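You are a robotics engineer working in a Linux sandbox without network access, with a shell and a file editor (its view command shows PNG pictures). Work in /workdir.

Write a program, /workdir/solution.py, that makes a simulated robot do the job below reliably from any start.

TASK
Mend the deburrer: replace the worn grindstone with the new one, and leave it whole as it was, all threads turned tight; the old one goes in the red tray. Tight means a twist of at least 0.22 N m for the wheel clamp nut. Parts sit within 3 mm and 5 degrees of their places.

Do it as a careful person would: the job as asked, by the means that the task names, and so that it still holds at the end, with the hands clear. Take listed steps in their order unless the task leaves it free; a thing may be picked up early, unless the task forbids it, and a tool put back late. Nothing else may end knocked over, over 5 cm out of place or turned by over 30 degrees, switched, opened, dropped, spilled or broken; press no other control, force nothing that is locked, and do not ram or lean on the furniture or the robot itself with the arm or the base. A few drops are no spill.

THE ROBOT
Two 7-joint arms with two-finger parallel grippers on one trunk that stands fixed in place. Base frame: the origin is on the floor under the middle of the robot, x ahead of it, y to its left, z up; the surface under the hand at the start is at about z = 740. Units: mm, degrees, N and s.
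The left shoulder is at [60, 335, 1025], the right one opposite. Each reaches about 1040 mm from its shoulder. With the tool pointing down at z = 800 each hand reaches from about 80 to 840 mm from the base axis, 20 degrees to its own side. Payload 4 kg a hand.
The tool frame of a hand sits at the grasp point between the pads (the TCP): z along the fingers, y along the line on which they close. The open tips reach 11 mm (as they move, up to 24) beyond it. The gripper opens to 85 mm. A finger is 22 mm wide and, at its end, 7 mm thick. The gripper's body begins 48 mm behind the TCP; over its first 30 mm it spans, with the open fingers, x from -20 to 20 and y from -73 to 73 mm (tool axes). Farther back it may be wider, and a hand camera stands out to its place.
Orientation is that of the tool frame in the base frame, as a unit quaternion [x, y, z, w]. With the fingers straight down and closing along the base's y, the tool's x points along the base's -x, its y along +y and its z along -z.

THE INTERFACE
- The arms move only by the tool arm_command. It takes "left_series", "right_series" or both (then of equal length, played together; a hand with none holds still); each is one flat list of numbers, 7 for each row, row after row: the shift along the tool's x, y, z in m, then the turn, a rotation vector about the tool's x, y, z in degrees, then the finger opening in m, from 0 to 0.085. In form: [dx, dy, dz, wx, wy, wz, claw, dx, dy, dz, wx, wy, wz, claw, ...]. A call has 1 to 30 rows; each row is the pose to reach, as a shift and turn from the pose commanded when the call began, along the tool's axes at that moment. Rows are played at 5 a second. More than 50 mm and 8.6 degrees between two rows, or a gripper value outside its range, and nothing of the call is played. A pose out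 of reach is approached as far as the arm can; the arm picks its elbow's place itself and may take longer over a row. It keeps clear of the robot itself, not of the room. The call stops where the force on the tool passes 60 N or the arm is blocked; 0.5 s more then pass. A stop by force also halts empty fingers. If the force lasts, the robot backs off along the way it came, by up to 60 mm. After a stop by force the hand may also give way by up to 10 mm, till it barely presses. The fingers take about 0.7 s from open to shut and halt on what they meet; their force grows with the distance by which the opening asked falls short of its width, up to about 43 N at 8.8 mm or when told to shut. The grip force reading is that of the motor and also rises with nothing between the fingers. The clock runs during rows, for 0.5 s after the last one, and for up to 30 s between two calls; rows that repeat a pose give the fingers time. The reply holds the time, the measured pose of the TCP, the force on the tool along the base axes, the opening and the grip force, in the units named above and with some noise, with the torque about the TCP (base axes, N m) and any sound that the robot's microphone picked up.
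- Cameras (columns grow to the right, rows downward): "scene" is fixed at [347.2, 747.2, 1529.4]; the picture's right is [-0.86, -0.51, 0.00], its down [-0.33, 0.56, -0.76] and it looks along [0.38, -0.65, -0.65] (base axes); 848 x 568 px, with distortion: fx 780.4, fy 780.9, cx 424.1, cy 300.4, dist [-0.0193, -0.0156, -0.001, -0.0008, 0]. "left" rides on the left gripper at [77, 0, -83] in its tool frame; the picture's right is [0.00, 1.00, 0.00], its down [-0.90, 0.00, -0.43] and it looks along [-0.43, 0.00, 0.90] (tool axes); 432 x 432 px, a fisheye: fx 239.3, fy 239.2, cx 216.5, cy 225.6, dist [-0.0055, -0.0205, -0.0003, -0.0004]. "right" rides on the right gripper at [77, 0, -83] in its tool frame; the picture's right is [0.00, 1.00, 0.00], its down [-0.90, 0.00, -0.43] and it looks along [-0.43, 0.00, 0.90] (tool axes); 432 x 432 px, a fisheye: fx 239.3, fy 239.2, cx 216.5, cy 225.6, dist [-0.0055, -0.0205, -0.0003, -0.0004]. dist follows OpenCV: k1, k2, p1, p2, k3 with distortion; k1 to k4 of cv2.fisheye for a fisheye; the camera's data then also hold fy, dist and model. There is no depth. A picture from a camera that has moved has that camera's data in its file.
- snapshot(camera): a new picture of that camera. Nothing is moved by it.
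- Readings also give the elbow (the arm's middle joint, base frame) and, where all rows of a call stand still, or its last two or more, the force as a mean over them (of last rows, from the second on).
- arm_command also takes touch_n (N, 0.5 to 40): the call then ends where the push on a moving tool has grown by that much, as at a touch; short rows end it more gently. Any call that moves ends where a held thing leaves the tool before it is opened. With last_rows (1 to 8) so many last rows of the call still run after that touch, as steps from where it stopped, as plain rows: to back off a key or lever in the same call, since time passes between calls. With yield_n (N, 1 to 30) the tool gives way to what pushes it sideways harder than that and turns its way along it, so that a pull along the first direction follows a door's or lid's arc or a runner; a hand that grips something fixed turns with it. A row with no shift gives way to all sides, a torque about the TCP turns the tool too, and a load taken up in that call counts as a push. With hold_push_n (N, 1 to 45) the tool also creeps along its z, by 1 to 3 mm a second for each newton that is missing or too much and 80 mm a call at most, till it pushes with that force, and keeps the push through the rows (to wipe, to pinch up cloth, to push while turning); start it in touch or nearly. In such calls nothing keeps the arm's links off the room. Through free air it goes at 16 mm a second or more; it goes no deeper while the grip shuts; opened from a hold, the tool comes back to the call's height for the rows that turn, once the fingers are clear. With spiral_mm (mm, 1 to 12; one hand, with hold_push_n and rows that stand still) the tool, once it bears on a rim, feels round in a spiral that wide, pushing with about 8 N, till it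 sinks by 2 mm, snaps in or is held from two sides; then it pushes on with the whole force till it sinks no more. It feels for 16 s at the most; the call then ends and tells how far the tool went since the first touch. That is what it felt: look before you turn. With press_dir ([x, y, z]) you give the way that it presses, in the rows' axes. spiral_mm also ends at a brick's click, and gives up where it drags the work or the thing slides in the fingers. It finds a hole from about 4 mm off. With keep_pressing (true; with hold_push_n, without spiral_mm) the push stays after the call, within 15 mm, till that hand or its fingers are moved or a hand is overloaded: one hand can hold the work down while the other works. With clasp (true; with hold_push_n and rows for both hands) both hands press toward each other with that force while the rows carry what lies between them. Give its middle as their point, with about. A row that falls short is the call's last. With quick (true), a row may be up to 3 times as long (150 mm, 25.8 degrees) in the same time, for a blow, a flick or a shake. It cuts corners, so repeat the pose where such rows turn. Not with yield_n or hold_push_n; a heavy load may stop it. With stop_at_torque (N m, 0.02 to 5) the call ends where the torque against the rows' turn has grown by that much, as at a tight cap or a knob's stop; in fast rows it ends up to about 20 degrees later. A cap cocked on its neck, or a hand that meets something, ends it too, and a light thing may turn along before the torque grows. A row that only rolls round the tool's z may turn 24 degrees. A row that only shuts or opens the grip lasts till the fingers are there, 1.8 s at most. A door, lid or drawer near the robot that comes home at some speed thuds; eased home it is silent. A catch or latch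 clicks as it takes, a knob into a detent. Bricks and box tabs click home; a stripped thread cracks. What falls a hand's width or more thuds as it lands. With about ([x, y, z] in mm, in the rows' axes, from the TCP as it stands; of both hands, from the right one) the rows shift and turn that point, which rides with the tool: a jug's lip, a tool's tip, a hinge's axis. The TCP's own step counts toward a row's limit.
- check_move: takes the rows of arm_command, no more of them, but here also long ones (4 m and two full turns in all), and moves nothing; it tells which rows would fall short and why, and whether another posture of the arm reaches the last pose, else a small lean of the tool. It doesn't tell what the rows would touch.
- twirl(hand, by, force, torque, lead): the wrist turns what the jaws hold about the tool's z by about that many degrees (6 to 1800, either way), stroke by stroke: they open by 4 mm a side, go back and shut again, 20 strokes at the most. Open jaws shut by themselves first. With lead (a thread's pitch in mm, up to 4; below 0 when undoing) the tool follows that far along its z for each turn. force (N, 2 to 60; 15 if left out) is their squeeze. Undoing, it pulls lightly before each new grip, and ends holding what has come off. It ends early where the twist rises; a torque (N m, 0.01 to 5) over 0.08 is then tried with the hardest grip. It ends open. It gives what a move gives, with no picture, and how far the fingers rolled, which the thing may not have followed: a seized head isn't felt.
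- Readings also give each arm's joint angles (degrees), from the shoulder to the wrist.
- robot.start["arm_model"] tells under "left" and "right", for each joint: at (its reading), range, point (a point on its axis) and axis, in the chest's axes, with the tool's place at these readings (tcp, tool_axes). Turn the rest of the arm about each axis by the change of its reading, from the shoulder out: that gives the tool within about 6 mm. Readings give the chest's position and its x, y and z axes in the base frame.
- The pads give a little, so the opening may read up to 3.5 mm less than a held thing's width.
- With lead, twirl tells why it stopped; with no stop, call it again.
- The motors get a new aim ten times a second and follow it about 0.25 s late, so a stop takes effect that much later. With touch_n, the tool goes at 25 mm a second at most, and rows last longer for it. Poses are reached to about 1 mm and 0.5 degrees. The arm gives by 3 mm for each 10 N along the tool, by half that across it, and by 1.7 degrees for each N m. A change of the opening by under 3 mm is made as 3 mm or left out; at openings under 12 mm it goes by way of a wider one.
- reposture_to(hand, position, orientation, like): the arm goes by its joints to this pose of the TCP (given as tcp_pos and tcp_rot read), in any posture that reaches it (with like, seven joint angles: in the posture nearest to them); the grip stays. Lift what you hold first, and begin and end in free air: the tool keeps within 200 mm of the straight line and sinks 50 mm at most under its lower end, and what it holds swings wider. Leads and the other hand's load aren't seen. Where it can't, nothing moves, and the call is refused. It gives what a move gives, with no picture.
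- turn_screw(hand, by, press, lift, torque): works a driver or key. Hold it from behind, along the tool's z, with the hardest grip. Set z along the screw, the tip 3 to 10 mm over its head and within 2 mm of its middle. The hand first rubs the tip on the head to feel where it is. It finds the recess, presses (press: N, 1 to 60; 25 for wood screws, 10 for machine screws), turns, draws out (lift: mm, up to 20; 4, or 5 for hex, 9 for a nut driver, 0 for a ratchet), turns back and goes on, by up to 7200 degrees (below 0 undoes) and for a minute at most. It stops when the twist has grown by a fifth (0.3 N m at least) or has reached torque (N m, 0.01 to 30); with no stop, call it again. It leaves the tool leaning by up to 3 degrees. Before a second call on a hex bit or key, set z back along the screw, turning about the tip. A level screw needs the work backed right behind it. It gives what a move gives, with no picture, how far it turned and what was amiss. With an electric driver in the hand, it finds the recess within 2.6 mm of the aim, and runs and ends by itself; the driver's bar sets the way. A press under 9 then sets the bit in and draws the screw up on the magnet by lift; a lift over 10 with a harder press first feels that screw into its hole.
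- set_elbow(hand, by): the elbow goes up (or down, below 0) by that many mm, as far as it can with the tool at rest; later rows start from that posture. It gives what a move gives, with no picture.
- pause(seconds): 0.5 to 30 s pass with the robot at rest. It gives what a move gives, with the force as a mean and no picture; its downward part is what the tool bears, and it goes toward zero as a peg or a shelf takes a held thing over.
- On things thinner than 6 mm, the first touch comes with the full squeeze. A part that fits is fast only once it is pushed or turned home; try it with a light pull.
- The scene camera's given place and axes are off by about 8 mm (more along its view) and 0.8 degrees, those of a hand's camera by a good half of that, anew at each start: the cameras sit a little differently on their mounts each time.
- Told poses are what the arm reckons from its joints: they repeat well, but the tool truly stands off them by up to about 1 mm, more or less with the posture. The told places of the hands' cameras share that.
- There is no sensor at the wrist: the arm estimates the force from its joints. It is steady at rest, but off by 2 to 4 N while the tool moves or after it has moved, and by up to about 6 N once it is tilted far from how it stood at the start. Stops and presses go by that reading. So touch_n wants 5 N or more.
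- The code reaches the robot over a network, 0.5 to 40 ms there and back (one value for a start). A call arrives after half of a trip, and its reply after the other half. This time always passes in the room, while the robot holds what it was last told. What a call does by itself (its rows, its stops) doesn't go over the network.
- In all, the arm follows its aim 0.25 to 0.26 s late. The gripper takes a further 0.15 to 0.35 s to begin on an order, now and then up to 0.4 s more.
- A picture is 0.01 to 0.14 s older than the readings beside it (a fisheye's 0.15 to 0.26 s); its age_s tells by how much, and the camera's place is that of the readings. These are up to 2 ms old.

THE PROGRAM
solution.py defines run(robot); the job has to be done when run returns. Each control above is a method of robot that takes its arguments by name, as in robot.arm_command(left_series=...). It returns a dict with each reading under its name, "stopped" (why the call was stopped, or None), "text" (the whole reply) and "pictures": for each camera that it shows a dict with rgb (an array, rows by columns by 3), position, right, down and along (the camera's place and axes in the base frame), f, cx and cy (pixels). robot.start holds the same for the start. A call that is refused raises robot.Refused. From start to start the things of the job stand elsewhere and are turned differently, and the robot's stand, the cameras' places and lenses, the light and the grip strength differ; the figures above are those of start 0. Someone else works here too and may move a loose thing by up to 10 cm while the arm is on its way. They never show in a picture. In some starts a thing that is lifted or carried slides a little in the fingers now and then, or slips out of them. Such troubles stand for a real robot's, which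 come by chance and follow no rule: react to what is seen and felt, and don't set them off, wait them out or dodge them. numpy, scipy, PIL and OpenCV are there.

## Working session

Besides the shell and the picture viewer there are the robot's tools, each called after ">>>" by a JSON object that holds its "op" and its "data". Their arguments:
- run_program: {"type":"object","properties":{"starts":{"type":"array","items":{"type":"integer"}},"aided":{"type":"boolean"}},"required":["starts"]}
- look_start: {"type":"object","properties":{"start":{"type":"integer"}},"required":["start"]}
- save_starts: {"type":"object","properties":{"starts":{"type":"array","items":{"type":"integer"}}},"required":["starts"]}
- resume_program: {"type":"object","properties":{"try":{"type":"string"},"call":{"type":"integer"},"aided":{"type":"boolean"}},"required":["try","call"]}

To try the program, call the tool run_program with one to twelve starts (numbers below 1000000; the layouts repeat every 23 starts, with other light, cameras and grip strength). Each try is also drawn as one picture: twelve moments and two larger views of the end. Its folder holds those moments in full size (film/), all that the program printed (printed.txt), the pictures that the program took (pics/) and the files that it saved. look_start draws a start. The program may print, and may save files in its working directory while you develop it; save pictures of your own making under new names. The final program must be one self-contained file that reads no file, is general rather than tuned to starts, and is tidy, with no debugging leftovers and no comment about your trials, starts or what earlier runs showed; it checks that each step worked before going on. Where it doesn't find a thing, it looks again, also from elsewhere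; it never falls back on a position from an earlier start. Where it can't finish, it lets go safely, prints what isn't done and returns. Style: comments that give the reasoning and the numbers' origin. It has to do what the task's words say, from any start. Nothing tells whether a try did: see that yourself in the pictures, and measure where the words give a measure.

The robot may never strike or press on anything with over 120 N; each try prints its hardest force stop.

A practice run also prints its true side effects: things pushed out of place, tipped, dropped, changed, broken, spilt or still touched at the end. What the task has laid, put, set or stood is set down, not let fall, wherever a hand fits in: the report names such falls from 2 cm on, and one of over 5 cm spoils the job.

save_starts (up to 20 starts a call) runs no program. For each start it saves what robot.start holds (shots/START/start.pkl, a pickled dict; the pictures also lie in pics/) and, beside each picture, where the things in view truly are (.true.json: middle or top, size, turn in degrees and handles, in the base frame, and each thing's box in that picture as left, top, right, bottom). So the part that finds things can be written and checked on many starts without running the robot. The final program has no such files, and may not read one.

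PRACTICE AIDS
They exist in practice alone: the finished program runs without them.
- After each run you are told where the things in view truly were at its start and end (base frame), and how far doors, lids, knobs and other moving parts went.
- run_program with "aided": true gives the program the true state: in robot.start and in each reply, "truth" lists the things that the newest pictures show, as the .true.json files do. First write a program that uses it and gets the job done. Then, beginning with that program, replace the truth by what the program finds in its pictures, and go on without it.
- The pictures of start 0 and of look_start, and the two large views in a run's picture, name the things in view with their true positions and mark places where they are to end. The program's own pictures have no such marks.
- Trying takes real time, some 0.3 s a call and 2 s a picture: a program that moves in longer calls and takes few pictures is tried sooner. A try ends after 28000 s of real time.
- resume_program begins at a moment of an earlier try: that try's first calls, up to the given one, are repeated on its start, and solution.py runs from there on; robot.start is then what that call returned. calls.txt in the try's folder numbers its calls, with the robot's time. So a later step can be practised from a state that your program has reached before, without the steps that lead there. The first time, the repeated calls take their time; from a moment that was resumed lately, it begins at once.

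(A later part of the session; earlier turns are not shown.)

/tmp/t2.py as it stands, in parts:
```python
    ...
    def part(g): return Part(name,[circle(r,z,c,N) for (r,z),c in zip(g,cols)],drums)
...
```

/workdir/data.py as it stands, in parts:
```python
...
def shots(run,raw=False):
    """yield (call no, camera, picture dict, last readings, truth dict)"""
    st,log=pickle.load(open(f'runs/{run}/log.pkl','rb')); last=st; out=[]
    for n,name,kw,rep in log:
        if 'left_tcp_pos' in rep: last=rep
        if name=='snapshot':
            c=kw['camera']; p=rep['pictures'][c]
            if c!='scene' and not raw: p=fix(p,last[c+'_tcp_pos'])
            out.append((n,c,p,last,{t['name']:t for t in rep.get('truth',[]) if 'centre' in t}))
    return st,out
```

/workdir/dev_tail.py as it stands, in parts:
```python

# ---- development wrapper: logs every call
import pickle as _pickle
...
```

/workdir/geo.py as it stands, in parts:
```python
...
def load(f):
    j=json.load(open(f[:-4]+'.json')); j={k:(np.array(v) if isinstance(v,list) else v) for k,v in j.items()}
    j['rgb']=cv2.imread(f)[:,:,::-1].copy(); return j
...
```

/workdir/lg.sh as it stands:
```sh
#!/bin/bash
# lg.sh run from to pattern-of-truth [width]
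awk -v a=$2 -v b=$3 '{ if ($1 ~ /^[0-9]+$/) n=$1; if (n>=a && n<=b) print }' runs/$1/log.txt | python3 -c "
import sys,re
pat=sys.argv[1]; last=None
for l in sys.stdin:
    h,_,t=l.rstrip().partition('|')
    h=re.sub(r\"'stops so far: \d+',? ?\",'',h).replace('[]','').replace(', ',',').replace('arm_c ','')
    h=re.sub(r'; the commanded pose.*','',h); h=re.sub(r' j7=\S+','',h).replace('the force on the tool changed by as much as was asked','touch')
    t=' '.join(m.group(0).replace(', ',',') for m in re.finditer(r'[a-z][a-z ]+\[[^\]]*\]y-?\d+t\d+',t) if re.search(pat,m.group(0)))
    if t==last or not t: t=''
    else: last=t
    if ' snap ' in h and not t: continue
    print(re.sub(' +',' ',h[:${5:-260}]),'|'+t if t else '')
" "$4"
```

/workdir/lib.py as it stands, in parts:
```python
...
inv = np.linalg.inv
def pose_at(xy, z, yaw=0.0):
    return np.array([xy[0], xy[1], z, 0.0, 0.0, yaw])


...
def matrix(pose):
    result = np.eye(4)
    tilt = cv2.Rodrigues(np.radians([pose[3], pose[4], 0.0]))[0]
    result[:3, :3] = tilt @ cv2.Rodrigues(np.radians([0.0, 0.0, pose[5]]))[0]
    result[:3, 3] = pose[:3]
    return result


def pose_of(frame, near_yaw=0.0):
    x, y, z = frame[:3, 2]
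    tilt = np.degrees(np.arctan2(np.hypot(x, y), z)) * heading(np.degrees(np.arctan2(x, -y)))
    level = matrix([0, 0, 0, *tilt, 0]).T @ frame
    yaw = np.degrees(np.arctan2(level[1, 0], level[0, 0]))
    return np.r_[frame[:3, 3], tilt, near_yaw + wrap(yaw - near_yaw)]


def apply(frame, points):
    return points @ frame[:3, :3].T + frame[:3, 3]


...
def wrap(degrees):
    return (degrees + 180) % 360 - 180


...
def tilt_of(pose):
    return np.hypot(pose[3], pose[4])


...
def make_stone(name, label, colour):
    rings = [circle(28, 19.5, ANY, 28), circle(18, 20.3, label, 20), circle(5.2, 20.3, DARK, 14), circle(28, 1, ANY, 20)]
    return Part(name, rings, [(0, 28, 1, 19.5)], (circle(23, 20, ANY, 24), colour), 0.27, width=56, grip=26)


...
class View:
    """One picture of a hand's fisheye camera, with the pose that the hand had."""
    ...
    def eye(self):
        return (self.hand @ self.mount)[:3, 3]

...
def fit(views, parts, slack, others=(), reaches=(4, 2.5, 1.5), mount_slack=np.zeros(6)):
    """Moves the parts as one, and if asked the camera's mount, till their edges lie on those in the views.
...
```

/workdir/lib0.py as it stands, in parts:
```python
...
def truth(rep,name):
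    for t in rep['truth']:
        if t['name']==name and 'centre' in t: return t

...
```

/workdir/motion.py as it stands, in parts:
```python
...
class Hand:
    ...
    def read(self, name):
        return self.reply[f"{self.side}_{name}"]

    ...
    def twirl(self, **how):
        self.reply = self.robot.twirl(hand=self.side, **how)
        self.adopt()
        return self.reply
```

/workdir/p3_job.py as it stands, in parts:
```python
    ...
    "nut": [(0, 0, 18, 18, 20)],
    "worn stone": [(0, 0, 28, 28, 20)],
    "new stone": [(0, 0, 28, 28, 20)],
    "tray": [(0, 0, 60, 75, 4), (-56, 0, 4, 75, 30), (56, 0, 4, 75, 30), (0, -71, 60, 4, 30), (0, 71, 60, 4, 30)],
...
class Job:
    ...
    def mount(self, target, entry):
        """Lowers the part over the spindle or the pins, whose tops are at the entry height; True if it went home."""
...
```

View /workdir/runs/013_start31/film.png

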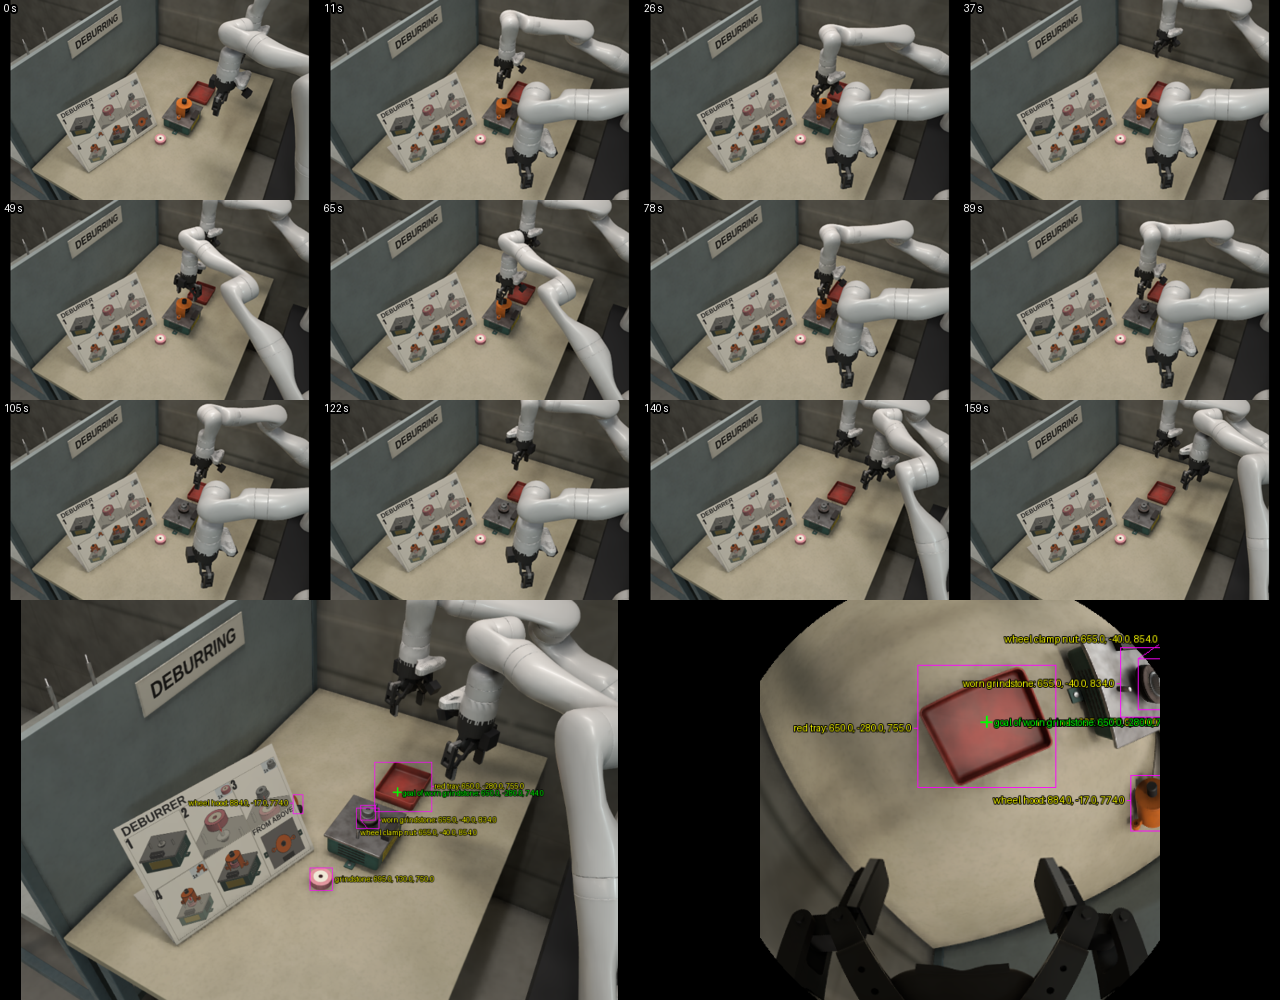

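```bash
cd /workdir; for r in 29 36 24 33; do grep -E "^[0-9]+ [0-9.]+ twirl" runs/013_start$r/log.txt | tail -n +3 | sed -E "s/^([0-9]+) ([0-9.]+) twirl (.).*1.5\} /\1 \2 \3 /; s/\|.*//" | cut -c1-330; echo; done; ./lg.sh 013_start24 248 276 hood 190
```

```text
224 549.8 l ['fingers rolled: 720.0', 'strokes: 5'] 
228 620.2 l ['fingers rolled: 561.0', 'strokes: 6'] 
232 690.1 l ['fingers rolled: 428.0', 'strokes: 6'] 
236 755.8 l ['fingers rolled: 393.0', 'strokes: 7'] 
240 837.8 l ['fingers rolled: 475.0', 'strokes: 10', 'stopped: the twist at the wrist rose to the torque asked for'] 

254 584.4 r ['fingers rolled: 720.0', 'strokes: 6'] 
258 649.1 r ['fingers rolled: 281.0', 'strokes: 8'] 
263 726.8 r ['fingers rolled: 692.0', 'strokes: 7'] 
267 801.5 r ['fingers rolled: 405.0', 'strokes: 9'] 
271 860.5 r ['fingers rolled: 354.0', 'strokes: 7', 'stopped: the twist at the wrist rose to the torque asked for'] 

230 577.1 l ['fingers rolled: 720.0', 'strokes: 5'] 
235 647.4 l ['fingers rolled: 517.0', 'strokes: 5'] 
239 676.2 l ['fingers rolled: 88.0', 'strokes: 3', 'stopped: the twist at the wrist rose to the torque asked for'] 

219 550.4 l ['fingers rolled: 720.0', 'strokes: 5'] 
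223 574.6 l ['fingers rolled: 11.0', 'strokes: 2', 'stopped: the twist at the wrist rose to the torque asked for'] 

249 snap left  |wheel hood[487,129,783]y-90t0
>> . again hood [ 0.1 0.1 0. 0. 0. -0.1] 
250 692.0 l [484.0,128.9,831.3] [0.2,-10.2,-0.2] F[0.7,-1.3,1.4] w24.0 e[305,302,1366]  |wheel hood[487,129,784]y-90t0
>> . in hand hood 0.65 [0. 0.1 0. 0. 0. 0.2] free 0.67 [ 0.4 0. -0.2 -0.1 -0.4 0.1] -> [486.8 129. 740. 0. 0. 0.1] 
253 695.4 l [483.8,128.9,869.3] [0.2,-10.2,-0.2] F[-0.1,-0.7,-0.6] w24.0 e[285,316,1380] {'touch_n': 25}  |wheel hood[486,130,818]y-87t3
255 snap left  |wheel hood[485,130,818]y-87t3
>> . in hand hood 0.36 [-1.5 1.4 0. 0. 0. -0.5] free 0.55 [ 0.1 0.2 -3.6 0.1 0.4 -0.4] -> [485.1 130.2 777.8 0. 0. -0.4] 
256 700.7 l [651.1,10.4,969.4] [-0.1,-10.8,0.3] F[-0.2,-1.3,-0.4] w24.0 e[370,231,1292]  |wheel hood[653,11,914]y-84t4
>> . in hand hood 0.23 [-1.2 0.5 0. 0. 0. -1.8] free 0.46 [ 4.5 0.6 -4.3 0.6 -2.9 -4. ] -> [653.8 10.6 874.4 -0.3 -0.2 -1.6] 
>> . machine 0.83 [-0.09 -0.26 0. 0. 0. 0.03] 
>> . miss [ 5. 1.23 27.09 0.29 -3.08 -3.76] 
259 703.7 l [652.0,9.1,947.2] [0.0,-7.7,4.0] F[-0.8,-1.1,5.3] w24.0 e[383,224,1274]  |wheel hood[651,9,892]y-80t7
>> . in hand hood 0.40 [0.1 0.2 0. 0. 0. 0.2] free 0.48 [-0.8 -0.2 -0.1 -0.4 0.7 0.9] -> [655.2 9.1 847.6 -0.1 0. 0. ] 
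>> . machine 0.90 [ 0.03 -0.28 0. 0. 0. -0.02] 
>> . miss [-0.35 -0.4 4.5 -0.45 0.76 0.78] 
262 705.9 l [650.5,8.5,945.9] [0.4,-9.1,3.3] F[-1.9,0.0,8.9] w24.0 e[378,226,1279]  |wheel hood[651,9,891]y-81t6
264 snap left  |wheel hood[651,9,891]y-81t5
>> . in hand hood 0.46 [-0.3 -0. 0. 0. 0. 1.2] free 0.45 [-1.4 0.5 0.9 0.6 -0. 1.8] -> [654.8 8.6 846.4 -0.1 -0.6 1.2] 
>> . machine 0.88 [ 0.18 -0.16 0. 0. 0. 0.02] 
>> . miss [-1. 0.19 4.33 0.47 -0.61 1.85] 
265 708.2 l [652.4,10.0,933.3] [-0.2,-7.9,1.4] F[-0.4,-1.2,-0.1] w23.7 e[385,229,1273]  |wheel hood[652,10,878]y-83t6
267 snap left  |wheel hood[652,10,879]y-83t6
>> . in hand hood 0.44 [ 0.3 -0.1 0. 0. 0. 0.9] free 0.54 [-2.4 -0.5 -0.6 -0.4 2.6 3.8] -> [654.3 10.3 835.1 0.2 0.4 0.8] 
>> . machine 1.00 [ 0.47 0.35 0. 0. 0. -0.04] 
>> . miss [-3.65 0.46 -8.56 -0.16 3. 3.74] 
268 710.6 l [651.0,9.3,942.6] [-0.9,-10.5,-2.3] F[0.6,-0.9,0.0] w23.7 e[376,237,1287]  |wheel hood[653,9,887]y-87t3
>> . in hand hood 0.52 [-0.1 -0. 0. 0. 0. 0.2] free 0.68 [-3.7 -0.2 0.4 -0.2 2.5 3.4] -> [654.4 8.9 843.2 -0.1 0.5 0.1] 
>> . machine 0.96 [-0.23 0.15 0. 0. 0. 0.1 ] 
>> . miss [-4.16 -0.77 0.54 -0.31 2.94 3.4 ] 
271 712.8 l [649.9,9.7,941.6] [-1.1,-13.6,-5.7] F[0.0,-0.7,-0.8] w23.7 e[367,243,1299]  |wheel hood[655,10,886]y-90t0
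>> . in hand hood 0.72 [ 0. 0. 0. 0. 0. -0.] free 0.72 [-0.1 -0. -0. 0. 0.2 0. ] -> [655.1 9.7 842.9 0.2 -0.2 0.1] 
>> . machine 0.89 [-0.09 -0.25 0. 0. 0. -0.08] 
>> . miss [ 0.15 0.48 -0.13 0.23 -0.2 0.21] 
274 716.5 l [650.7,10.0,908.6] [-1.4,-13.7,-5.7] F[-3.0,0.9,5.5] w23.7 e[374,243,1291] {'touch_n': 8}  |wheel hood[656,10,854]y-90t0
>> . mount hood -0.1 
275 719.0 l [650.7,10.0,908.5] [-1.4,-13.9,-5.7] F[-1.3,-0.3,1.4] w40.5 e[374,243,1291]  |wheel hood[656,10,853]y-90t0
276 720.5 l [650.5,9.9,953.1] [-1.4,-13.9,-5.7] F[-0.2,0.9,-0.6] w46.5 e[364,244,1302]  
```

```bash
cd /workdir; python3 - <<'E'
import pickle,numpy as np
for r in ('013_start29','013_start33'):
    st,log=pickle.load(open(f'runs/{r}/log.pkl','rb'))
    out=[]
    for n,name,kw,rep in log:
        if name=='arm_command' and 70<n<125:
            s='left' if 'left_series' in kw else 'right'; rows=np.reshape(kw[s+'_series'],(-1,7))
            out.append(f"{n}:{rows[-1,5]:.0f}/{rep[s+'_width']:.0f}/{rep[s+'_wrist_torque'][2]}")
    print(r,' '.join(out)); print([ (rep[kw['hand']+'_wrist_torque'],rep[kw['hand']+'_finger_force']) for n,name,kw,rep in log if name=='twirl'])
    print(max(rep.get('left_finger_force',0) for *_,rep in log))
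E
cat > /tmp/x.py <<'E'
def run(robot):
    pass
E
grep -n "put the nut on" -A3 -B8 runs/013_start29/log.txt | cut -c1-150
```

```text
013_start29 72:-0/52/0.0 73:-0/52/-0.04 76:-7/52/0.1 77:0/52/0.1 78:0/30/0.13 79:-270/30/0.13 80:0/30/0.13 81:0/44/0.08 82:270/44/0.07 83:-0/44/-0.06 84:0/30/-0.11 85:-270/30/-0.04 86:-0/30/0.01 87:-0/44/-0.04 88:270/44/-0.09 89:0/44/-0.1 90:-0/30/-0.1 91:-270/29/-0.16 92:0/29/-0.13 93:0/45/-0.1 94:270/45/0.1 95:0/45/-0.04 96:-0/29/-0.03 97:-270/29/-0.16 98:0/29/-0.08 99:-0/44/-0.13 100:270/44/-0.04 101:-0/44/-0.01 102:-0/29/-0.01 103:-270/29/-0.04 104:-0/29/0.01 105:-0/44/-0.01 106:270/44/-0.09 107:-0/44/0.05 108:0/29/0.04 109:-270/29/0.08 110:0/29/0.12 111:-0/44/0.11 112:270/44/-0.06 113:-1/44/0.04 114:0/44/0.0 115:0/29/0.04 116:-270/29/-0.02 117:0/29/0.02 118:0/44/0.0 119:270/44/-0.04 120:-0/44/-0.04 121:-0/29/-0.08 122:-270/29/-0.19 123:-0/29/-0.17 124:0/29/-0.09
[([0.09, 0.12, -0.05], 0.1), ([0.09, -0.21, -0.08], 0.1), ([-0.11, 0.09, -0.18], 0.0), ([-0.11, -0.22, -0.04], 0.0), ([0.2, -0.02, 0.0], 0.0), ([0.23, -0.06, -0.17], 0.0), ([0.08, -0.24, -0.04], 0.1)]
29.4
013_start33 72:-0/52/-0.06 73:-0/52/0.03 76:4/52/-0.08 77:-0/52/-0.05 78:-0/30/-0.07 79:-270/30/-0.2 80:-0/30/-0.19 81:0/44/-0.12 82:270/44/0.08 83:-0/44/0.01 84:-0/44/0.02 85:0/30/-0.02 86:-270/30/-0.06 87:0/30/-0.07 88:-0/44/-0.02 89:271/44/-0.14 90:-0/44/-0.1 91:0/30/-0.14 92:-270/30/-0.07 93:-0/30/-0.01 94:0/44/-0.07 95:270/44/0.01 96:-0/44/0.04 97:0/30/-0.02 98:-270/30/-0.1 99:0/30/-0.06 100:-0/44/-0.08 101:270/44/0.08 102:0/44/0.03 103:-0/30/0.02 104:-270/30/-0.16 105:0/30/-0.1 106:0/44/-0.13 107:270/44/-0.07 108:0/44/-0.01 109:0/30/-0.11 110:-270/30/-0.03 111:0/30/-0.02 112:-0/44/-0.01 113:270/44/-0.19 114:-0/44/-0.07 115:-0/29/-0.06 116:-270/29/0.02 117:0/29/0.05 118:0/44/0.04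 119:270/44/-0.08 120:-0/44/-0.02 121:0/29/0.0 122:-270/29/0.21 123:-0/29/0.19 124:0/29/0.02
[([0.09, -0.17, 0.08], 0.1), ([0.24, -0.13, -0.02], 0.0), ([0.1, 0.14, -0.01], 0.1), ([0.01, 0.14, -0.07], 0.1)]
39.4
229->> . miss [ 0.23  0.07  0.3  -0.21  0.16  0.  ]
230-208 352.9 arm_c l [556.5, 9.6, 882.6] [-0.3, 0.0, -15.1] F[0.2, -0.2, 1.9] w30.0 e[332, 193, 1315] j7=157.5 {'touch_n': 8} ["stopped in row 5 (lef
231->> . mount nut 0.3
232-209 354.6 arm_c l [556.5, 9.6, 882.6] [-0.3, 0.0, -15.1] F[0.2, -0.2, 1.6] w46.4 e[332, 193, 1315] j7=157.5   | grindstone[555, 10, 834]y19t0 whee
233-210 356.2 arm_c l [556.1, 9.7, 930.7] [-0.3, 0.0, -15.1] F[0.6, -0.2, 1.2] w52.5 e[321, 200, 1328] j7=157.7   | grindstone[555, 10, 834]y19t0 whee
234-212 snap left | grindstone[555, 10, 834]y19t0 wheel hood[387, 130, 783]y-91t0 wheel clamp [555, 10, 863]y14t0 worn grindst[549, -233, 754]y-61t0 r
235->> . machine 0.97 [-0.02 -0.12  0.    0.    0.    0.03]
236->> . on spindle nut 0.92 853.1
237:>> . done put the nut on
238-213 359.2 arm_c l [556.6, 9.3, 882.1] [-0.0, -0.3, -15.1] F[1.4, 0.9, -1.2] w46.4 e[333, 194, 1315] j7=156.6   | grindstone[555, 10, 834]y19t0 whe
239-214 360.3 arm_c l [555.5, 10.2, 882.4] [-0.2, 0.1, -15.2] F[0.4, 2.4, 0.1] w46.4 e[333, 196, 1315] j7=156.9   | grindstone[555, 10, 834]y19t0 whee
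240-215 361.4 arm_c l [555.5, 10.2, 882.4] [-0.2, 0.1, -15.2] F[0.3, 2.3, 0.2] w46.4 e[333, 196, 1315] j7=156.9   | grindstone[555, 10, 834]y19t0 whee
```

```bash
cd /workdir; grep -n twirl runs/013_start33/calls.txt runs/013_start29/calls.txt | head -12; cat > solution.py <<'E'
import numpy as np
from scipy.spatial.transform import Rotation as R
def run(robot):
    st=robot.start
    s='left' if st['left_tcp_pos'][2]<900 else 'right'
    def cmd(rows,**k): return robot.arm_command(**{s+'_series':[float(v) for r in rows for v in r]},**k)
    def nut(rep):
        t=[t for t in rep.get('truth',[]) if 'nut' in t['name']]
        return (t[0]['centre'][2],t[0]['yaw']) if t else None
    def yaw(rep): return R.from_quat(rep[s+'_tcp_rot']).as_euler('ZYX',degrees=True)[0]
    def roll(by,w,dz=0,step=20,**k):
        a=list(np.linspace(0,by,int(abs(by)/step)+2)[1:])+[by]*2
        return cmd([[0,0,dz*x/by/1000,0,0,x,w] for x in a],**k)
    def grip(w): return cmd([[0,0,0,0,0,0,w]]*4)
    rep=robot.snapshot(camera=s); print(s,nut(rep),st[s+'_joint angles'])
    if s=='left': roll(-270,.044)
    for i in range(7):
        grip(0); cmd([[0,0,.0011,0,0,0,0]]); rep=roll(270,0,stop_at_torque=0.25); print(i,nut(rep),rep[s+'_tcp_pos'],rep[s+'_force'],rep[s+'_wrist_torque'][2],rep['stopped'])
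        grip(.044); roll(-270,.044)
    grip(0); cmd([[0,0,.001,0,0,0,0]]); rep=roll(230,0); print(nut(rep),rep[s+'_finger_force'])
    grip(.044); roll(-200,.044); grip(0); out=[]
    for i in range(45):
        roll(4 if i<35 else 10,0); rep=robot.pause(seconds=0.5); out.append(f"{yaw(rep):.1f}/{nut(rep)[1]:.0f}/{rep[s+'_wrist_torque'][2]}")
        if 'sound' in rep['text'] or 'crack' in rep['text']: out.append(rep['text'][-200:])
    print(' '.join(out)); grip(.044); print(robot.pause(seconds=.5)[s+'_wrist_torque'])
E
```

```text
runs/013_start33/calls.txt:211:211 424.2 s twirl
runs/013_start33/calls.txt:215:215 487.4 s twirl
runs/013_start33/calls.txt:219:219 550.4 s twirl
runs/013_start33/calls.txt:223:223 574.6 s twirl
runs/013_start29/calls.txt:216:216 422.6 s twirl
runs/013_start29/calls.txt:220:220 486.3 s twirl
runs/013_start29/calls.txt:224:224 549.8 s twirl
runs/013_start29/calls.txt:228:228 620.2 s twirl
runs/013_start29/calls.txt:232:232 690.1 s twirl
runs/013_start29/calls.txt:236:236 755.8 s twirl
runs/013_start29/calls.txt:240:240 837.8 s twirl
```

>>> {"op": "resume_program", "data": {"try": "013_start29", "call": 215, "aided": true}}

```text
start 29: the program ran to its end; ended at 589 s after 135 calls; force stops 0; side effects: none; picture: runs/014_start29/film.png
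truly, at the start (base frame, mm): grindstone middle [478.0, 274.0, 750.0], turned -11.0 degrees; wheel hood middle [555.0, 10.0, 853.0], turned -90.0 degrees; wheel clamp nut middle [555.0, 10.0, 854.0], turned -90.0 degrees; worn grindstone middle [555.0, 10.0, 834.0], turned -90.0 degrees; red tray top [550.0, -230.0, 744.0], turned -90.0 degrees; deburrer leaflet middle [788.0, 285.0, 873.0], turned -103.0 degrees; red tray middle [550.0, -230.0, 755.0], turned -90.0 degrees
truly, at the end (base frame, mm): grindstone middle [555.0, 10.0, 834.0], turned 19.0 degrees; wheel hood middle [387.0, 130.0, 783.0], turned -91.0 degrees; wheel clamp nut middle [555.0, 10.0, 854.0], turned -4.0 degrees; worn grindstone middle [549.0, -233.0, 754.0], turned -61.0 degrees; red tray top [550.0, -230.0, 744.0], turned -90.0 degrees; red tray middle [550.0, -230.0, 755.0], turned -90.0 degrees; deburrer leaflet middle [788.0, 285.0, 873.0], turned -103.0 degrees
left (863.0, 14.0) [27.2, 46.5, -11.0, 67.5, 8.3, 66.7, 156.9]
0 (862.0, 104.0) [555.2, 9.6, 880.8] [-3.3, -0.5, -0.4] -0.11 None
1 (861.0, -166.0) [554.9, 9.7, 879.3] [-3.8, -0.1, 1.0] -0.06 None
2 (860.0, -76.0) [555.3, 9.8, 878.0] [-2.1, -0.8, 0.1] 0.04 None
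3 (858.0, 14.0) [555.5, 9.8, 877.8] [-2.4, -1.6, -0.4] -0.03 None
4 (857.0, 104.0) [555.6, 9.6, 876.4] [-1.6, -1.2, 0.7] -0.01 None
5 (856.0, -166.0) [555.4, 9.5, 874.8] [-2.3, -2.0, 0.9] -0.02 None
6 (855.0, -77.0) [555.1, 9.6, 873.8] [-1.7, -0.6, 0.4] -0.07 None
(854.0, 53.0) 28.4
41.1/49/0.05 37.4/45/-0.17 33.1/41/-0.09 29.3/37/-0.11 25.3/33/-0.05 21.3/30/-0.11 17.4/26/-0.11 13.4/22/-0.06 9.3/18/-0.04 5.4/14/-0.02 1.4/12/-0.03 -2.7/11/-0.19 -6.7/8/0.07 -10.3/4/0.22 -14.4/1/0.33 -18.2/-2/0.42 -22.4/-3/0.24 -26.3/-3/0.21 -30.2/-3/0.26 -34.6/-3/0.09 -38.5/-3/0.12 -42.8/-3/-0.32 -46.8/-3/-0.03 -50.2/-3/0.01 -54.3/-3/0.26 -58.6/-3/0.14 -62.7/-3/0.06 -66.7/-3/-0.1 -70.7/-3/0.02 -74.9/-3/0.11 -78.6/-3/0.23 -82.1/-4/0.17 -86.5/-4/0.14 -90.3/-4/0.03 -94.6/-4/0.08 -104.8/-4/-0.07 -114.2/-4/0.27 -124.5/-4/0.11 -134.8/-4/-0.13 -144.3/-4/0.06 -154.7/-4/0.09 -165.1/-4/-0.29 -174.4/-4/0.04 175.5/-4/0.23 165.2/-4/0.04
[0.03, 0.09, -0.01]
```

>>> {"op": "resume_program", "data": {"try": "013_start33", "call": 210, "aided": true}}

```text
start 33: the program ran to its end; ended at 578 s after 135 calls; force stops 0; side effects: none; picture: runs/015_start33/film.png
truly, at the start (base frame, mm): grindstone middle [596.0, 270.0, 750.0], turned -12.0 degrees; wheel hood middle [655.0, 10.0, 853.0], turned -90.0 degrees; wheel clamp nut middle [655.0, 10.0, 854.0], turned -90.0 degrees; worn grindstone middle [655.0, 10.0, 834.0], turned -90.0 degrees; red tray top [650.0, -230.0, 744.0], turned -90.0 degrees; red tray middle [650.0, -230.0, 755.0], turned -90.0 degrees
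truly, at the end (base frame, mm): grindstone middle [655.0, 10.0, 834.0], turned 17.0 degrees; wheel hood middle [487.0, 129.0, 783.0], turned -89.0 degrees; wheel clamp nut middle [655.0, 10.0, 855.0], turned -85.0 degrees; worn grindstone middle [649.0, -232.0, 754.0], turned -75.0 degrees; red tray top [650.0, -230.0, 744.0], turned -90.0 degrees; red tray middle [650.0, -230.0, 755.0], turned -90.0 degrees; deburrer leaflet middle [972.0, 237.0, 873.0], turned -95.0 degrees
left (863.0, -8.0) [23.9, 61.0, -15.6, 37.4, 13.8, 82.8, 161.6]
0 (862.0, 82.0) [654.8, 9.8, 882.1] [0.2, 0.1, -0.5] -0.05 None
1 (861.0, 173.0) [655.0, 9.7, 880.6] [1.2, -0.6, -1.9] -0.29 None
2 (860.0, 76.0) [654.3, 10.0, 880.3] [1.4, -0.3, 0.3] 0.01 stopped in row 6 (left hand): the torque grew by the amount asked; the commanded pose is now the measured one
3 (859.0, 165.0) [654.4, 9.1, 879.0] [3.6, -1.4, -1.5] -0.16 None
4 (859.0, 117.0) [654.2, 10.4, 879.6] [1.6, 1.2, 0.2] 0.1 stopped in row 3 (left hand): the torque grew by the amount asked; the commanded pose is now the measured one
5 (858.0, -69.0) [655.1, 9.6, 879.0] [1.8, 0.0, 0.1] -0.01 stopped in row 11 (left hand): the torque grew by the amount asked; the commanded pose is now the measured one
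6 (857.0, 21.0) [654.5, 9.2, 877.5] [3.7, 2.1, -0.5] 0.1 None
(856.0, 152.0) 38.6
136.7/149/-0.1 132.5/145/0.02 128.6/141/0.03 124.7/137/0.02 120.5/133/0.01 116.5/129/-0.07 112.4/125/-0.13 108.4/121/-0.22 104.5/118/-0.28 100.6/114/-0.31 96.5/110/-0.13 92.4/106/-0.13 88.7/102/0.03 84.6/98/0.11 80.5/94/0.04 76.6/90/-0.04 72.6/86/-0.13 68.5/82/-0.1 64.6/78/-0.07 60.8/75/0.0 56.6/71/0.02 52.8/67/-0.17 48.7/63/-0.08 44.5/59/-0.01 40.5/55/0.01 36.7/51/-0.06 32.5/47/-0.01 28.8/43/-0.02 24.7/39/-0.22 20.4/35/-0.13 16.6/31/-0.09 12.6/27/-0.02 8.6/23/-0.15 4.4/19/-0.15 0.7/15/-0.14 -9.3/5/-0.08 -19.2/-5/0.11 -29.3/-15/0.01 -39.3/-25/-0.09 -49.3/-35/-0.04 -59.6/-45/-0.02 -69.4/-55/0.01 -79.1/-64/-0.03 -89.4/-75/-0.05 -99.2/-85/0.1
[-0.08, -0.01, 0.04]
```

```bash
cd /workdir
python3 - <<'E'
s=open('solution.py').read()
s=s[:s.index("    for i in range(7):")]+'''    def tw(**k):
        rep=robot.twirl(hand=s,**k); print('twirl',nut(rep),rep['clock'],[l for l in rep['text'].split('\\n') if l.startswith(('fingers','strokes','stopped','sound'))])
    for i in range(10):
        grip(0); cmd([[0,0,.0011 if i<8 else 0,0,0,0,0]]); rep=roll(270,0); print(i,nut(rep),rep[s+'_tcp_pos'],rep[s+'_force'],rep[s+'_wrist_torque'][2],rep[s+'_finger_force'],rep['stopped'],[l for l in rep['text'].split('\\n') if 'sound' in l or 'crack' in l])
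        grip(.044); roll(-270,.044)
    roll(60,.044)
    for i in range(4): tw(by=30,force=25,torque=0.3,lead=1.5)
    for i in range(2): tw(by=30,force=25,torque=0.3)
'''
open('solution.py','w').write(s)
E
```

```text
(no output)
```

>>> {"op": "resume_program", "data": {"try": "013_start33", "call": 210, "aided": true}}

```text
start 33: the program ran to its end; ended at 594 s after 59 calls; force stops 0; side effects: none; picture: runs/016_start33/film.png
truly, at the start (base frame, mm): grindstone middle [596.0, 270.0, 750.0], turned -12.0 degrees; wheel hood middle [655.0, 10.0, 853.0], turned -90.0 degrees; wheel clamp nut middle [655.0, 10.0, 854.0], turned -90.0 degrees; worn grindstone middle [655.0, 10.0, 834.0], turned -90.0 degrees; red tray top [650.0, -230.0, 744.0], turned -90.0 degrees; red tray middle [650.0, -230.0, 755.0], turned -90.0 degrees
truly, at the end (base frame, mm): grindstone middle [655.0, 10.0, 834.0], turned 17.0 degrees; wheel hood middle [487.0, 129.0, 783.0], turned -89.0 degrees; wheel clamp nut middle [655.0, 10.0, 854.0], turned -28.0 degrees; worn grindstone middle [649.0, -232.0, 754.0], turned -75.0 degrees; red tray top [650.0, -230.0, 744.0], turned -90.0 degrees; red tray middle [650.0, -230.0, 755.0], turned -90.0 degrees; deburrer leaflet middle [972.0, 237.0, 873.0], turned -95.0 degrees
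left (863.0, -8.0) [23.9, 61.0, -15.6, 37.4, 13.8, 82.8, 161.6]
0 (862.0, 83.0) [655.1, 9.8, 882.0] [3.2, 1.4, 0.6] -0.16 38.7 None []
1 (861.0, 174.0) [655.2, 9.8, 880.8] [2.8, 1.9, -1.5] 0.03 38.9 None []
2 (860.0, -95.0) [655.2, 9.6, 879.7] [3.9, 0.3, -0.1] 0.03 39.1 None []
3 (859.0, -2.0) [654.7, 10.0, 878.1] [0.3, 0.5, -1.3] -0.12 38.8 None []
4 (857.0, 89.0) [654.5, 9.7, 877.1] [1.2, 0.6, -1.1] -0.1 38.7 None []
5 (856.0, 179.0) [655.3, 9.6, 876.1] [2.9, 0.7, -1.2] -0.1 38.9 None []
6 (855.0, -91.0) [655.0, 9.8, 875.3] [4.9, 0.9, -1.4] -0.05 39.0 None []
7 (854.0, 0.0) [655.4, 9.7, 873.6] [3.8, 1.6, 2.4] 0.02 38.9 None []
8 (854.0, -27.0) [654.6, 10.0, 874.4] [0.4, 0.0, 0.5] 0.47 38.7 None []
9 (854.0, -27.0) [655.0, 9.8, 874.6] [2.2, 0.1, 0.8] 0.46 38.6 None []
twirl (854.0, -27.0) 531.8 ['fingers rolled: 1.0', 'strokes: 2', 'stopped: the twist at the wrist rose to the torque asked for']
twirl (854.0, -27.0) 544.1 ['fingers rolled: 1.0', 'strokes: 2', 'stopped: the twist at the wrist rose to the torque asked for']
twirl (854.0, -28.0) 556.4 ['fingers rolled: 1.0', 'strokes: 2', 'stopped: the twist at the wrist rose to the torque asked for']
twirl (854.0, -28.0) 568.4 ['fingers rolled: 0.0', 'strokes: 2', 'stopped: the twist at the wrist rose to the torque asked for']
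twirl (854.0, -28.0) 581.8 ['fingers rolled: 17.0', 'strokes: 2', 'stopped: the twist at the wrist rose to the torque asked for']
twirl (854.0, -28.0) 593.7 ['fingers rolled: 1.0', 'strokes: 2', 'stopped: the twist at the wrist rose to the torque asked for']
```

>>> {"op": "resume_program", "data": {"try": "013_start29", "call": 215, "aided": true}}

```text
start 29: the program ran to its end; ended at 570 s after 59 calls; force stops 0; side effects: none; picture: runs/017_start29/film.png
truly, at the start (base frame, mm): grindstone middle [478.0, 274.0, 750.0], turned -11.0 degrees; wheel hood middle [555.0, 10.0, 853.0], turned -90.0 degrees; wheel clamp nut middle [555.0, 10.0, 854.0], turned -90.0 degrees; worn grindstone middle [555.0, 10.0, 834.0], turned -90.0 degrees; red tray top [550.0, -230.0, 744.0], turned -90.0 degrees; deburrer leaflet middle [788.0, 285.0, 873.0], turned -103.0 degrees; red tray middle [550.0, -230.0, 755.0], turned -90.0 degrees
truly, at the end (base frame, mm): grindstone middle [555.0, 10.0, 834.0], turned 19.0 degrees; wheel hood middle [387.0, 130.0, 783.0], turned -91.0 degrees; wheel clamp nut middle [555.0, 10.0, 854.0], turned -5.0 degrees; worn grindstone middle [549.0, -233.0, 754.0], turned -61.0 degrees; red tray top [550.0, -230.0, 744.0], turned -90.0 degrees; red tray middle [550.0, -230.0, 755.0], turned -90.0 degrees; deburrer leaflet middle [788.0, 285.0, 873.0], turned -103.0 degrees
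left (863.0, 14.0) [27.2, 46.5, -11.0, 67.5, 8.3, 66.7, 156.9]
0 (862.0, 104.0) [555.4, 9.7, 880.8] [-3.6, 0.1, 0.9] -0.1 28.7 None []
1 (861.0, -166.0) [555.7, 9.5, 879.2] [0.4, -0.2, -1.2] -0.01 29.0 None []
2 (860.0, -76.0) [555.5, 9.6, 878.6] [-1.2, 1.4, -1.1] -0.2 28.9 None []
3 (858.0, 14.0) [555.3, 9.7, 877.0] [-0.9, -2.9, 0.7] -0.02 28.7 None []
4 (857.0, 104.0) [555.6, 9.4, 876.1] [-0.2, -0.1, 0.6] -0.04 28.4 None []
5 (856.0, -166.0) [555.0, 9.6, 875.1] [-2.3, 1.9, 0.4] -0.03 28.5 None []
6 (855.0, -77.0) [555.4, 9.6, 874.0] [-3.0, 0.3, 1.0] 0.09 28.9 None []
7 (854.0, 13.0) [555.4, 9.4, 873.2] [-2.2, -1.7, 0.4] 0.07 28.4 None []
8 (854.0, -3.0) [556.8, 9.1, 874.3] [3.1, -1.9, 2.8] -0.05 28.7 None []
9 (854.0, -4.0) [557.2, 9.2, 874.2] [3.6, -1.4, 0.9] -0.06 28.4 None []
twirl (854.0, -4.0) 521.0 ['fingers rolled: 1.0', 'strokes: 2', 'stopped: the twist at the wrist rose to the torque asked for']
twirl (854.0, -4.0) 527.7 ['fingers rolled: 30.0', 'strokes: 1']
twirl (854.0, -4.0) 540.0 ['fingers rolled: 1.0', 'strokes: 2', 'stopped: the twist at the wrist rose to the torque asked for']
twirl (854.0, -4.0) 546.4 ['fingers rolled: 30.0', 'strokes: 1']
twirl (854.0, -4.0) 558.6 ['fingers rolled: 0.0', 'strokes: 2', 'stopped: the twist at the wrist rose to the torque asked for']
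twirl (854.0, -5.0) 570.3 ['fingers rolled: 0.0', 'strokes: 2', 'stopped: the twist at the wrist rose to the torque asked for']
```

```bash
cd /workdir
cat > replay.py <<'E'
import pickle,numpy as np,types,sys
NAMES={'hood':'wheel hood','nut':'wheel clamp nut','worn stone':'worn grindstone','new stone':'grindstone','tray':'red tray'}
class End(Exception): pass
class Fake:
    class Refused(Exception): pass
    def __init__(s,run):
        s.start,s.log=pickle.load(open(f'runs/{run}/log.pkl','rb')); s.n=0; s.truth={}
        s.txt={int(l.split()[0]):l for l in open(f'runs/{run}/log.txt') if l.split() and l.split()[0].isdigit()}
    def __getattr__(s,name):
        def g(**kw):
            if s.n>=len(s.log) or s.log[s.n][1]!=name: raise End
            rep=dict(s.log[s.n][3]); s.n+=1; rep['text']=s.txt.get(s.n,'')
            s.truth.update({t['name']:t for t in rep.get('truth',[]) if 'centre' in t})
            return rep
        return g
def replay(run,hook):
    src=open(f'runs/{run}/solution.py').read().split('# ---- development wrapper')[0]
    m=types.ModuleType('m'); exec(src,m.__dict__); m.print=lambda *a:None
    r=Fake(run); hook(m,r)
    try: m.run(r)
    except End: print(run,'diverged at',r.n)
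E
cat > t4.py <<'E'
from replay import *
import glob
out=[]
def hook(m,r):
    f=m.Job.see_in_hand
    def g(self,view):
        h=self.hand
        out.append(dict(run=run,n=r.n,name=h.load.name,pic=view.lens,hand=m.pose_of(view.hand),opening=view.opening,mount=view.mount.copy(),hold=h.hold.copy(),truth=r.truth[NAMES[h.load.name]]))
        f(self,view); out[-1]['after']=h.hold.copy()
    m.Job.see_in_hand=g
for d in sorted(glob.glob(f'runs/{sys.argv[1]}*')):
    run=d[5:]; replay(run,hook)
pickle.dump(out,open(f'inhand_{sys.argv[1]}.pkl','wb')); print(len(out))
E
time python3 t4.py 013; for r in runs/013*; do grep 'in hand' $r/log.txt; done | sed -E 's/>> . in hand ([a-z ]+) ([0-9.]+) .*free ([0-9.]+).*/\1,\2,\3/' | python3 -c "
import sys,collections,numpy as np
d=collections.defaultdict(list)
for l in sys.stdin:
    n,a,b=l.split(','); d[n].append((float(a),float(b)))
for n,v in d.items():
    v=np.array(v); print(n,len(v),np.percentile(v[:,0],[0,5,25,50,75,100]),np.percentile(v[:,1]-v[:,0],[50,75,90,95,100]).round(2))
"
```

```text
225
hood 91 [0.23 0.45 0.67 0.72 0.75 0.8 ] [0.01 0.04 0.07 0.13 0.31]
nut 62 [0.74  0.811 0.875 0.91  0.94  0.98 ] [0.02 0.05 0.09 0.09 0.11]
worn stone 30 [0.39   0.7045 0.7925 0.9    0.93   0.96  ] [0.   0.03 0.03 0.04 0.54]
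new stone 42 [0.85  0.87  0.9   0.93  0.955 0.99 ] [0.   0.01 0.02 0.03 0.04]
real	1m29.672s
user	1m46.701s
sys	0m1.383s
```

```bash
cd /workdir; cat > t5.py <<'E'
from vt import *
import copy,sys
np.set_printoptions(suppress=True,linewidth=200)
MK={'hood':make_hood,'nut':make_nut,'worn stone':lambda:make_stone("worn stone", (0.6, 0.75, 0), grey),'new stone':lambda:make_stone("new stone", (0, 0.85, 0.5), pink)}
D=pickle.load(open('inhand_013.pkl','rb'))
def err(d,hold):
    F=matrix(d['hand'])@hold; c=apply(F,np.array([0,0,43. if d['name']=='hood' else 10])); p=pose_of(F)
    return np.r_[c-d['truth']['centre'],tilt_of(p)-d['truth']['tilt'],wrap(2*(p[5]-90-d['truth']['yaw']))/2 if d['name']=='hood' else 0]
if __name__=='__main__':
  for d in D:
    e=err(d,d['after'])
    if np.abs(e[:3]).max()>1.6 or np.abs(e[3:]).max()>2 or d['truth']['tilt']>1: print(d['run'],d['n'],d['name'],e.round(1),d['truth']['tilt'],'before',err(d,d['hold']).round(1))
E
python3 t5.py; grep -n "in hand worn stone 0.39" -B4 -A3 runs/013*/log.txt | cut -c1-220
```

```text
013_start24 63 hood [-0.1 -0.3 -1.7  0.1 -0.1] 0 before [-0.1 -0.3 -1.7  0.1 -0.1]
013_start24 255 hood [ 2.  -1.  -0.8 -2.6 -3.4] 3 before [ 1.6 -1.1  2.8 -3.  -2.9]
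013_start24 258 hood [ 4.3 -0.5 -1.  -0.9 -9.8] 4 before [ 1.9 -0.7  3.4 -3.7 -5.8]
013_start24 261 hood [ 3.8  0.1 -1.5 -6.1 -9.3] 7 before [  4.1  -0.   -1.4  -6.9 -10.2]
013_start24 264 hood [ 2.3 -0.2 -0.7 -4.2 -7.2] 5 before [ 3.7 -0.2 -1.6 -4.4 -9. ]
013_start24 267 hood [ 1.8 -0.1 -1.6 -3.  -3.4] 6 before [ 2.3  0.1 -0.9 -5.5 -7.2]
013_start24 270 hood [ 0.  -0.  -0.5 -0.   0.4] 3 before [ 1.9  0.  -0.8 -2.5 -3. ]
013_start27 63 hood [-0.  -0.5 -0.6  0.2 -0.5] 3 before [ 1.5 -0.5  2.4 -2.9 -1.1]
013_start30 160 worn stone [ 0.1  1.7 -0.2  0.4  0. ] 0 before [ 0.1  1.7 -0.2  0.4  0. ]
013_start30 209 nut [ 1.8 -0.7  0.3  0.1  0. ] 0 before [ 1.7 -0.7  0.3  0.1  0. ]
013_start35 164 worn stone [ 1.8  0.6  0.  -0.8  0. ] 1 before [ 1.8  0.5  0.  -0.8  0. ]
013_start36 290 hood [-0.1  0.1 -0.9 -0.7  0.4] 2 before [ 0.6  0.2 -0.1 -1.9  1.1]
runs/013_start28/log.txt-168-161 snap right | grindstone[591, 231, 750]y175t0 wheel hood[472, -127, 783]y-89t0 worn grindst[645, -270, 816]y-75t0 red tray[650, -280, 755]y-90t0
runs/013_start28/log.txt-169->> . tray [ 3.5 -9.3  0.   0.   0.  -0.2]
runs/013_start28/log.txt-170-162 304.9 arm_c r [649.3, -280.7, 804.9] [-0.3, -0.2, -30.0] F[0.4, 0.3, -0.3] w53.9 e[411, -459, 1218] j7=113.7   | grindstone[591, 231, 750]y175t0 wheel hood[472, -127, 783]y-89t0 worn grin
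runs/013_start28/log.txt-171-164 snap right | grindstone[591, 231, 750]y175t0 wheel hood[472, -127, 783]y-89t0 worn grindst[649, -280, 782]y-75t0 red tray[650, -280, 755]y-90t0
runs/013_start28/log.txt:172:>> . in hand worn stone 0.39 [-0.9  0.6  0.   0.   0.   0. ] free 0.93 [ 0.2 -0.  -6.7 -0.1 -0.6  0. ] -> [ 648.1 -279.9  778.3   -0.3   -0.    14.9]
runs/013_start28/log.txt-173-165 308.2 arm_c r [648.9, -280.5, 777.2] [-0.1, -0.1, -30.0] F[-0.8, -1.8, 1.4] w53.9 e[418, -459, 1205] j7=112.9 {'touch_n': 8} ["stopped in row 8 (right hand): the force on the tool changed
runs/013_start28/log.txt-174->> . down worn stone -0.2
runs/013_start28/log.txt-175-166 309.9 arm_c r [648.9, -280.5, 777.2] [-0.1, -0.1, -30.0] F[-0.7, -1.4, 1.3] w72.5 e[418, -459, 1205] j7=112.9   | grindstone[591, 231, 750]y175t0 wheel hood[472, -127, 783]y-89t0 worn gri
```

```bash
cd /workdir; cat > t6.py <<'E'
from t5 import *
PIVOT=14
def sit_in_fingers(view, part, hold):
    held = copy.copy(view); held.hand = np.eye(4)
    turns = bool(part.turns)
    part.pose = pose_of(hold)
    share = fit([held], [part], [2, 2, 0, 0, 0, 3 * turns])
    kept=(share,part.pose)
    best = (0,None)
    for drop in (0, 4, 8):
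        for tip in (0, -8, 8):
            for spin in (0, -5, 5, -10, 10) if turns else (0,):
                pads = matrix(pose_at((0, 0), -PIVOT))
                part.pose = pose_of(pads @ matrix([0, 0, -drop, 0, tip, 0]) @ inv(pads) @ hold @ matrix(pose_at((0, 0), 0, spin)))
                s = fit([held], [part], [6, 1, 3, 0.5, 5, 3 * turns], reaches=(8, 5, 3, 2, 1.5))
                if s>best[0]+0.01: best=(s,part.pose)
    return kept,best
import collections
G=collections.defaultdict(list); t0=time.time()
for i,d in enumerate(D):
    if d['name']=='hood' and i%3 and d['run'][-2:] not in('24','27','36'): continue
    v=View(d['pic'],d['hand'],d['opening'],d['mount']); part=MK[d['name']]()
    kept,best=sit_in_fingers(v,part,d['hold'])
    ek,eb=err(d,matrix(kept[1])),err(d,matrix(best[1]))
    G[d['name']].append([kept[0],best[0],*ek,*eb])
    if best[0]>kept[0]+0.1 or np.abs(ek[:3]).max()>2: print(d['run'],d['n'],d['name'],f'{kept[0]:.2f} {best[0]:.2f}',ek.round(1),eb.round(1))
for n,v in G.items():
    v=np.array(v); print(n,len(v),'kept rms',np.sqrt((v[:,2:7]**2).mean(0)).round(1),'free rms',np.sqrt((v[:,7:]**2).mean(0)).round(1),'max',np.abs(v[:,7:]).max(0).round(1))
print(time.time()-t0)
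E
python3 t6.py
```

```text
013_start24 255 hood 0.33 0.74 [ 0.4 -0.   2.6 -3.  -3.7] [ 0.1 -1.1 -0.5 -0.1  0.2]
013_start24 258 hood 0.24 0.76 [ 0.8 -0.   3.2 -3.7 -6.8] [-0.6 -0.6 -0.6  0.4 -0.1]
013_start24 261 hood 0.43 0.74 [  4.2   0.1  -1.4  -6.9 -10. ] [-0.4 -0.4 -0.8  0.4 -0.3]
013_start24 264 hood 0.45 0.75 [ 3.2 -0.2 -1.7 -4.4 -7.6] [-0.5 -0.6 -1.   0.5 -0. ]
013_start24 267 hood 0.46 0.70 [ 2.6  0.1 -0.9 -5.5 -6.3] [-0.1 -0.2 -1.4 -0.6  0.1]
013_start24 270 hood 0.49 0.70 [ 1.8 -0.  -0.8 -2.5 -2.9] [ 0.1 -0.  -0.5  0.1  0.4]
013_start27 63 hood 0.42 0.75 [ 0.7  0.2  2.4 -2.9 -4.2] [-0.1 -0.5 -0.5  0.2 -0.5]
013_start28 164 worn stone 0.38 0.94 [-0.9  0.   6.3  0.3  0. ] [ 0.1 -0.5 -0.4  0.7  0. ]
013_start29 126 nut 0.87 0.98 [ 0.2 -1.   0.5  0.2  0. ] [-0.  -1.8 -0.6  0.8  0. ]
013_start33 126 nut 0.87 1.00 [0.1 0.1 0.6 0.3 0. ] [ 0.1 -1.  -0.9  1.1  0. ]
013_start33 245 hood 0.64 0.74 [-0.6  0.  -1.4  0.3 -0.1] [-0.8  0.  -1.2  0.9 -0.3]
013_start35 138 nut 0.84 0.96 [ 0.7 -1.2 -0.6  0.2  0. ] [ 0.  -1.4 -0.1  1.8  0. ]
013_start35 211 nut 0.79 0.89 [-0.1 -0.4  0.3  0.2  0. ] [ 3.7 -0.7 -3.6  2.1  0. ]
013_start35 214 nut 0.83 0.98 [-0.1 -0.8  0.6  0.2  0. ] [ 3.6 -0.8 -3.1  2.2  0. ]
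013_start36 290 hood 0.59 0.77 [-0.3  0.  -0.1 -1.9  0.6] [-0.1  0.1 -0.9 -0.7  0.4]
hood 50 kept rms [1.  0.3 1.2 1.7 2.4] free rms [0.5 0.4 0.9 0.5 0.3] max [1.3 1.1 1.7 1.  0.9]
nut 62 kept rms [0.8 0.7 0.3 0.3 0. ] free rms [1.7 0.9 1.5 1.5 0. ] max [4.  2.4 3.9 3.3 0. ]
worn stone 30 kept rms [0.9 0.7 1.2 0.3 0. ] free rms [1.  0.7 0.5 0.5 0. ] max [1.7 1.5 1.3 1.5 0. ]
new stone 42 kept rms [0.7 0.5 0.3 0.2 0. ] free rms [0.7 0.6 0.4 0.4 0. ] max [1.7 1.1 0.9 0.9 0. ]
32.612486600875854
```

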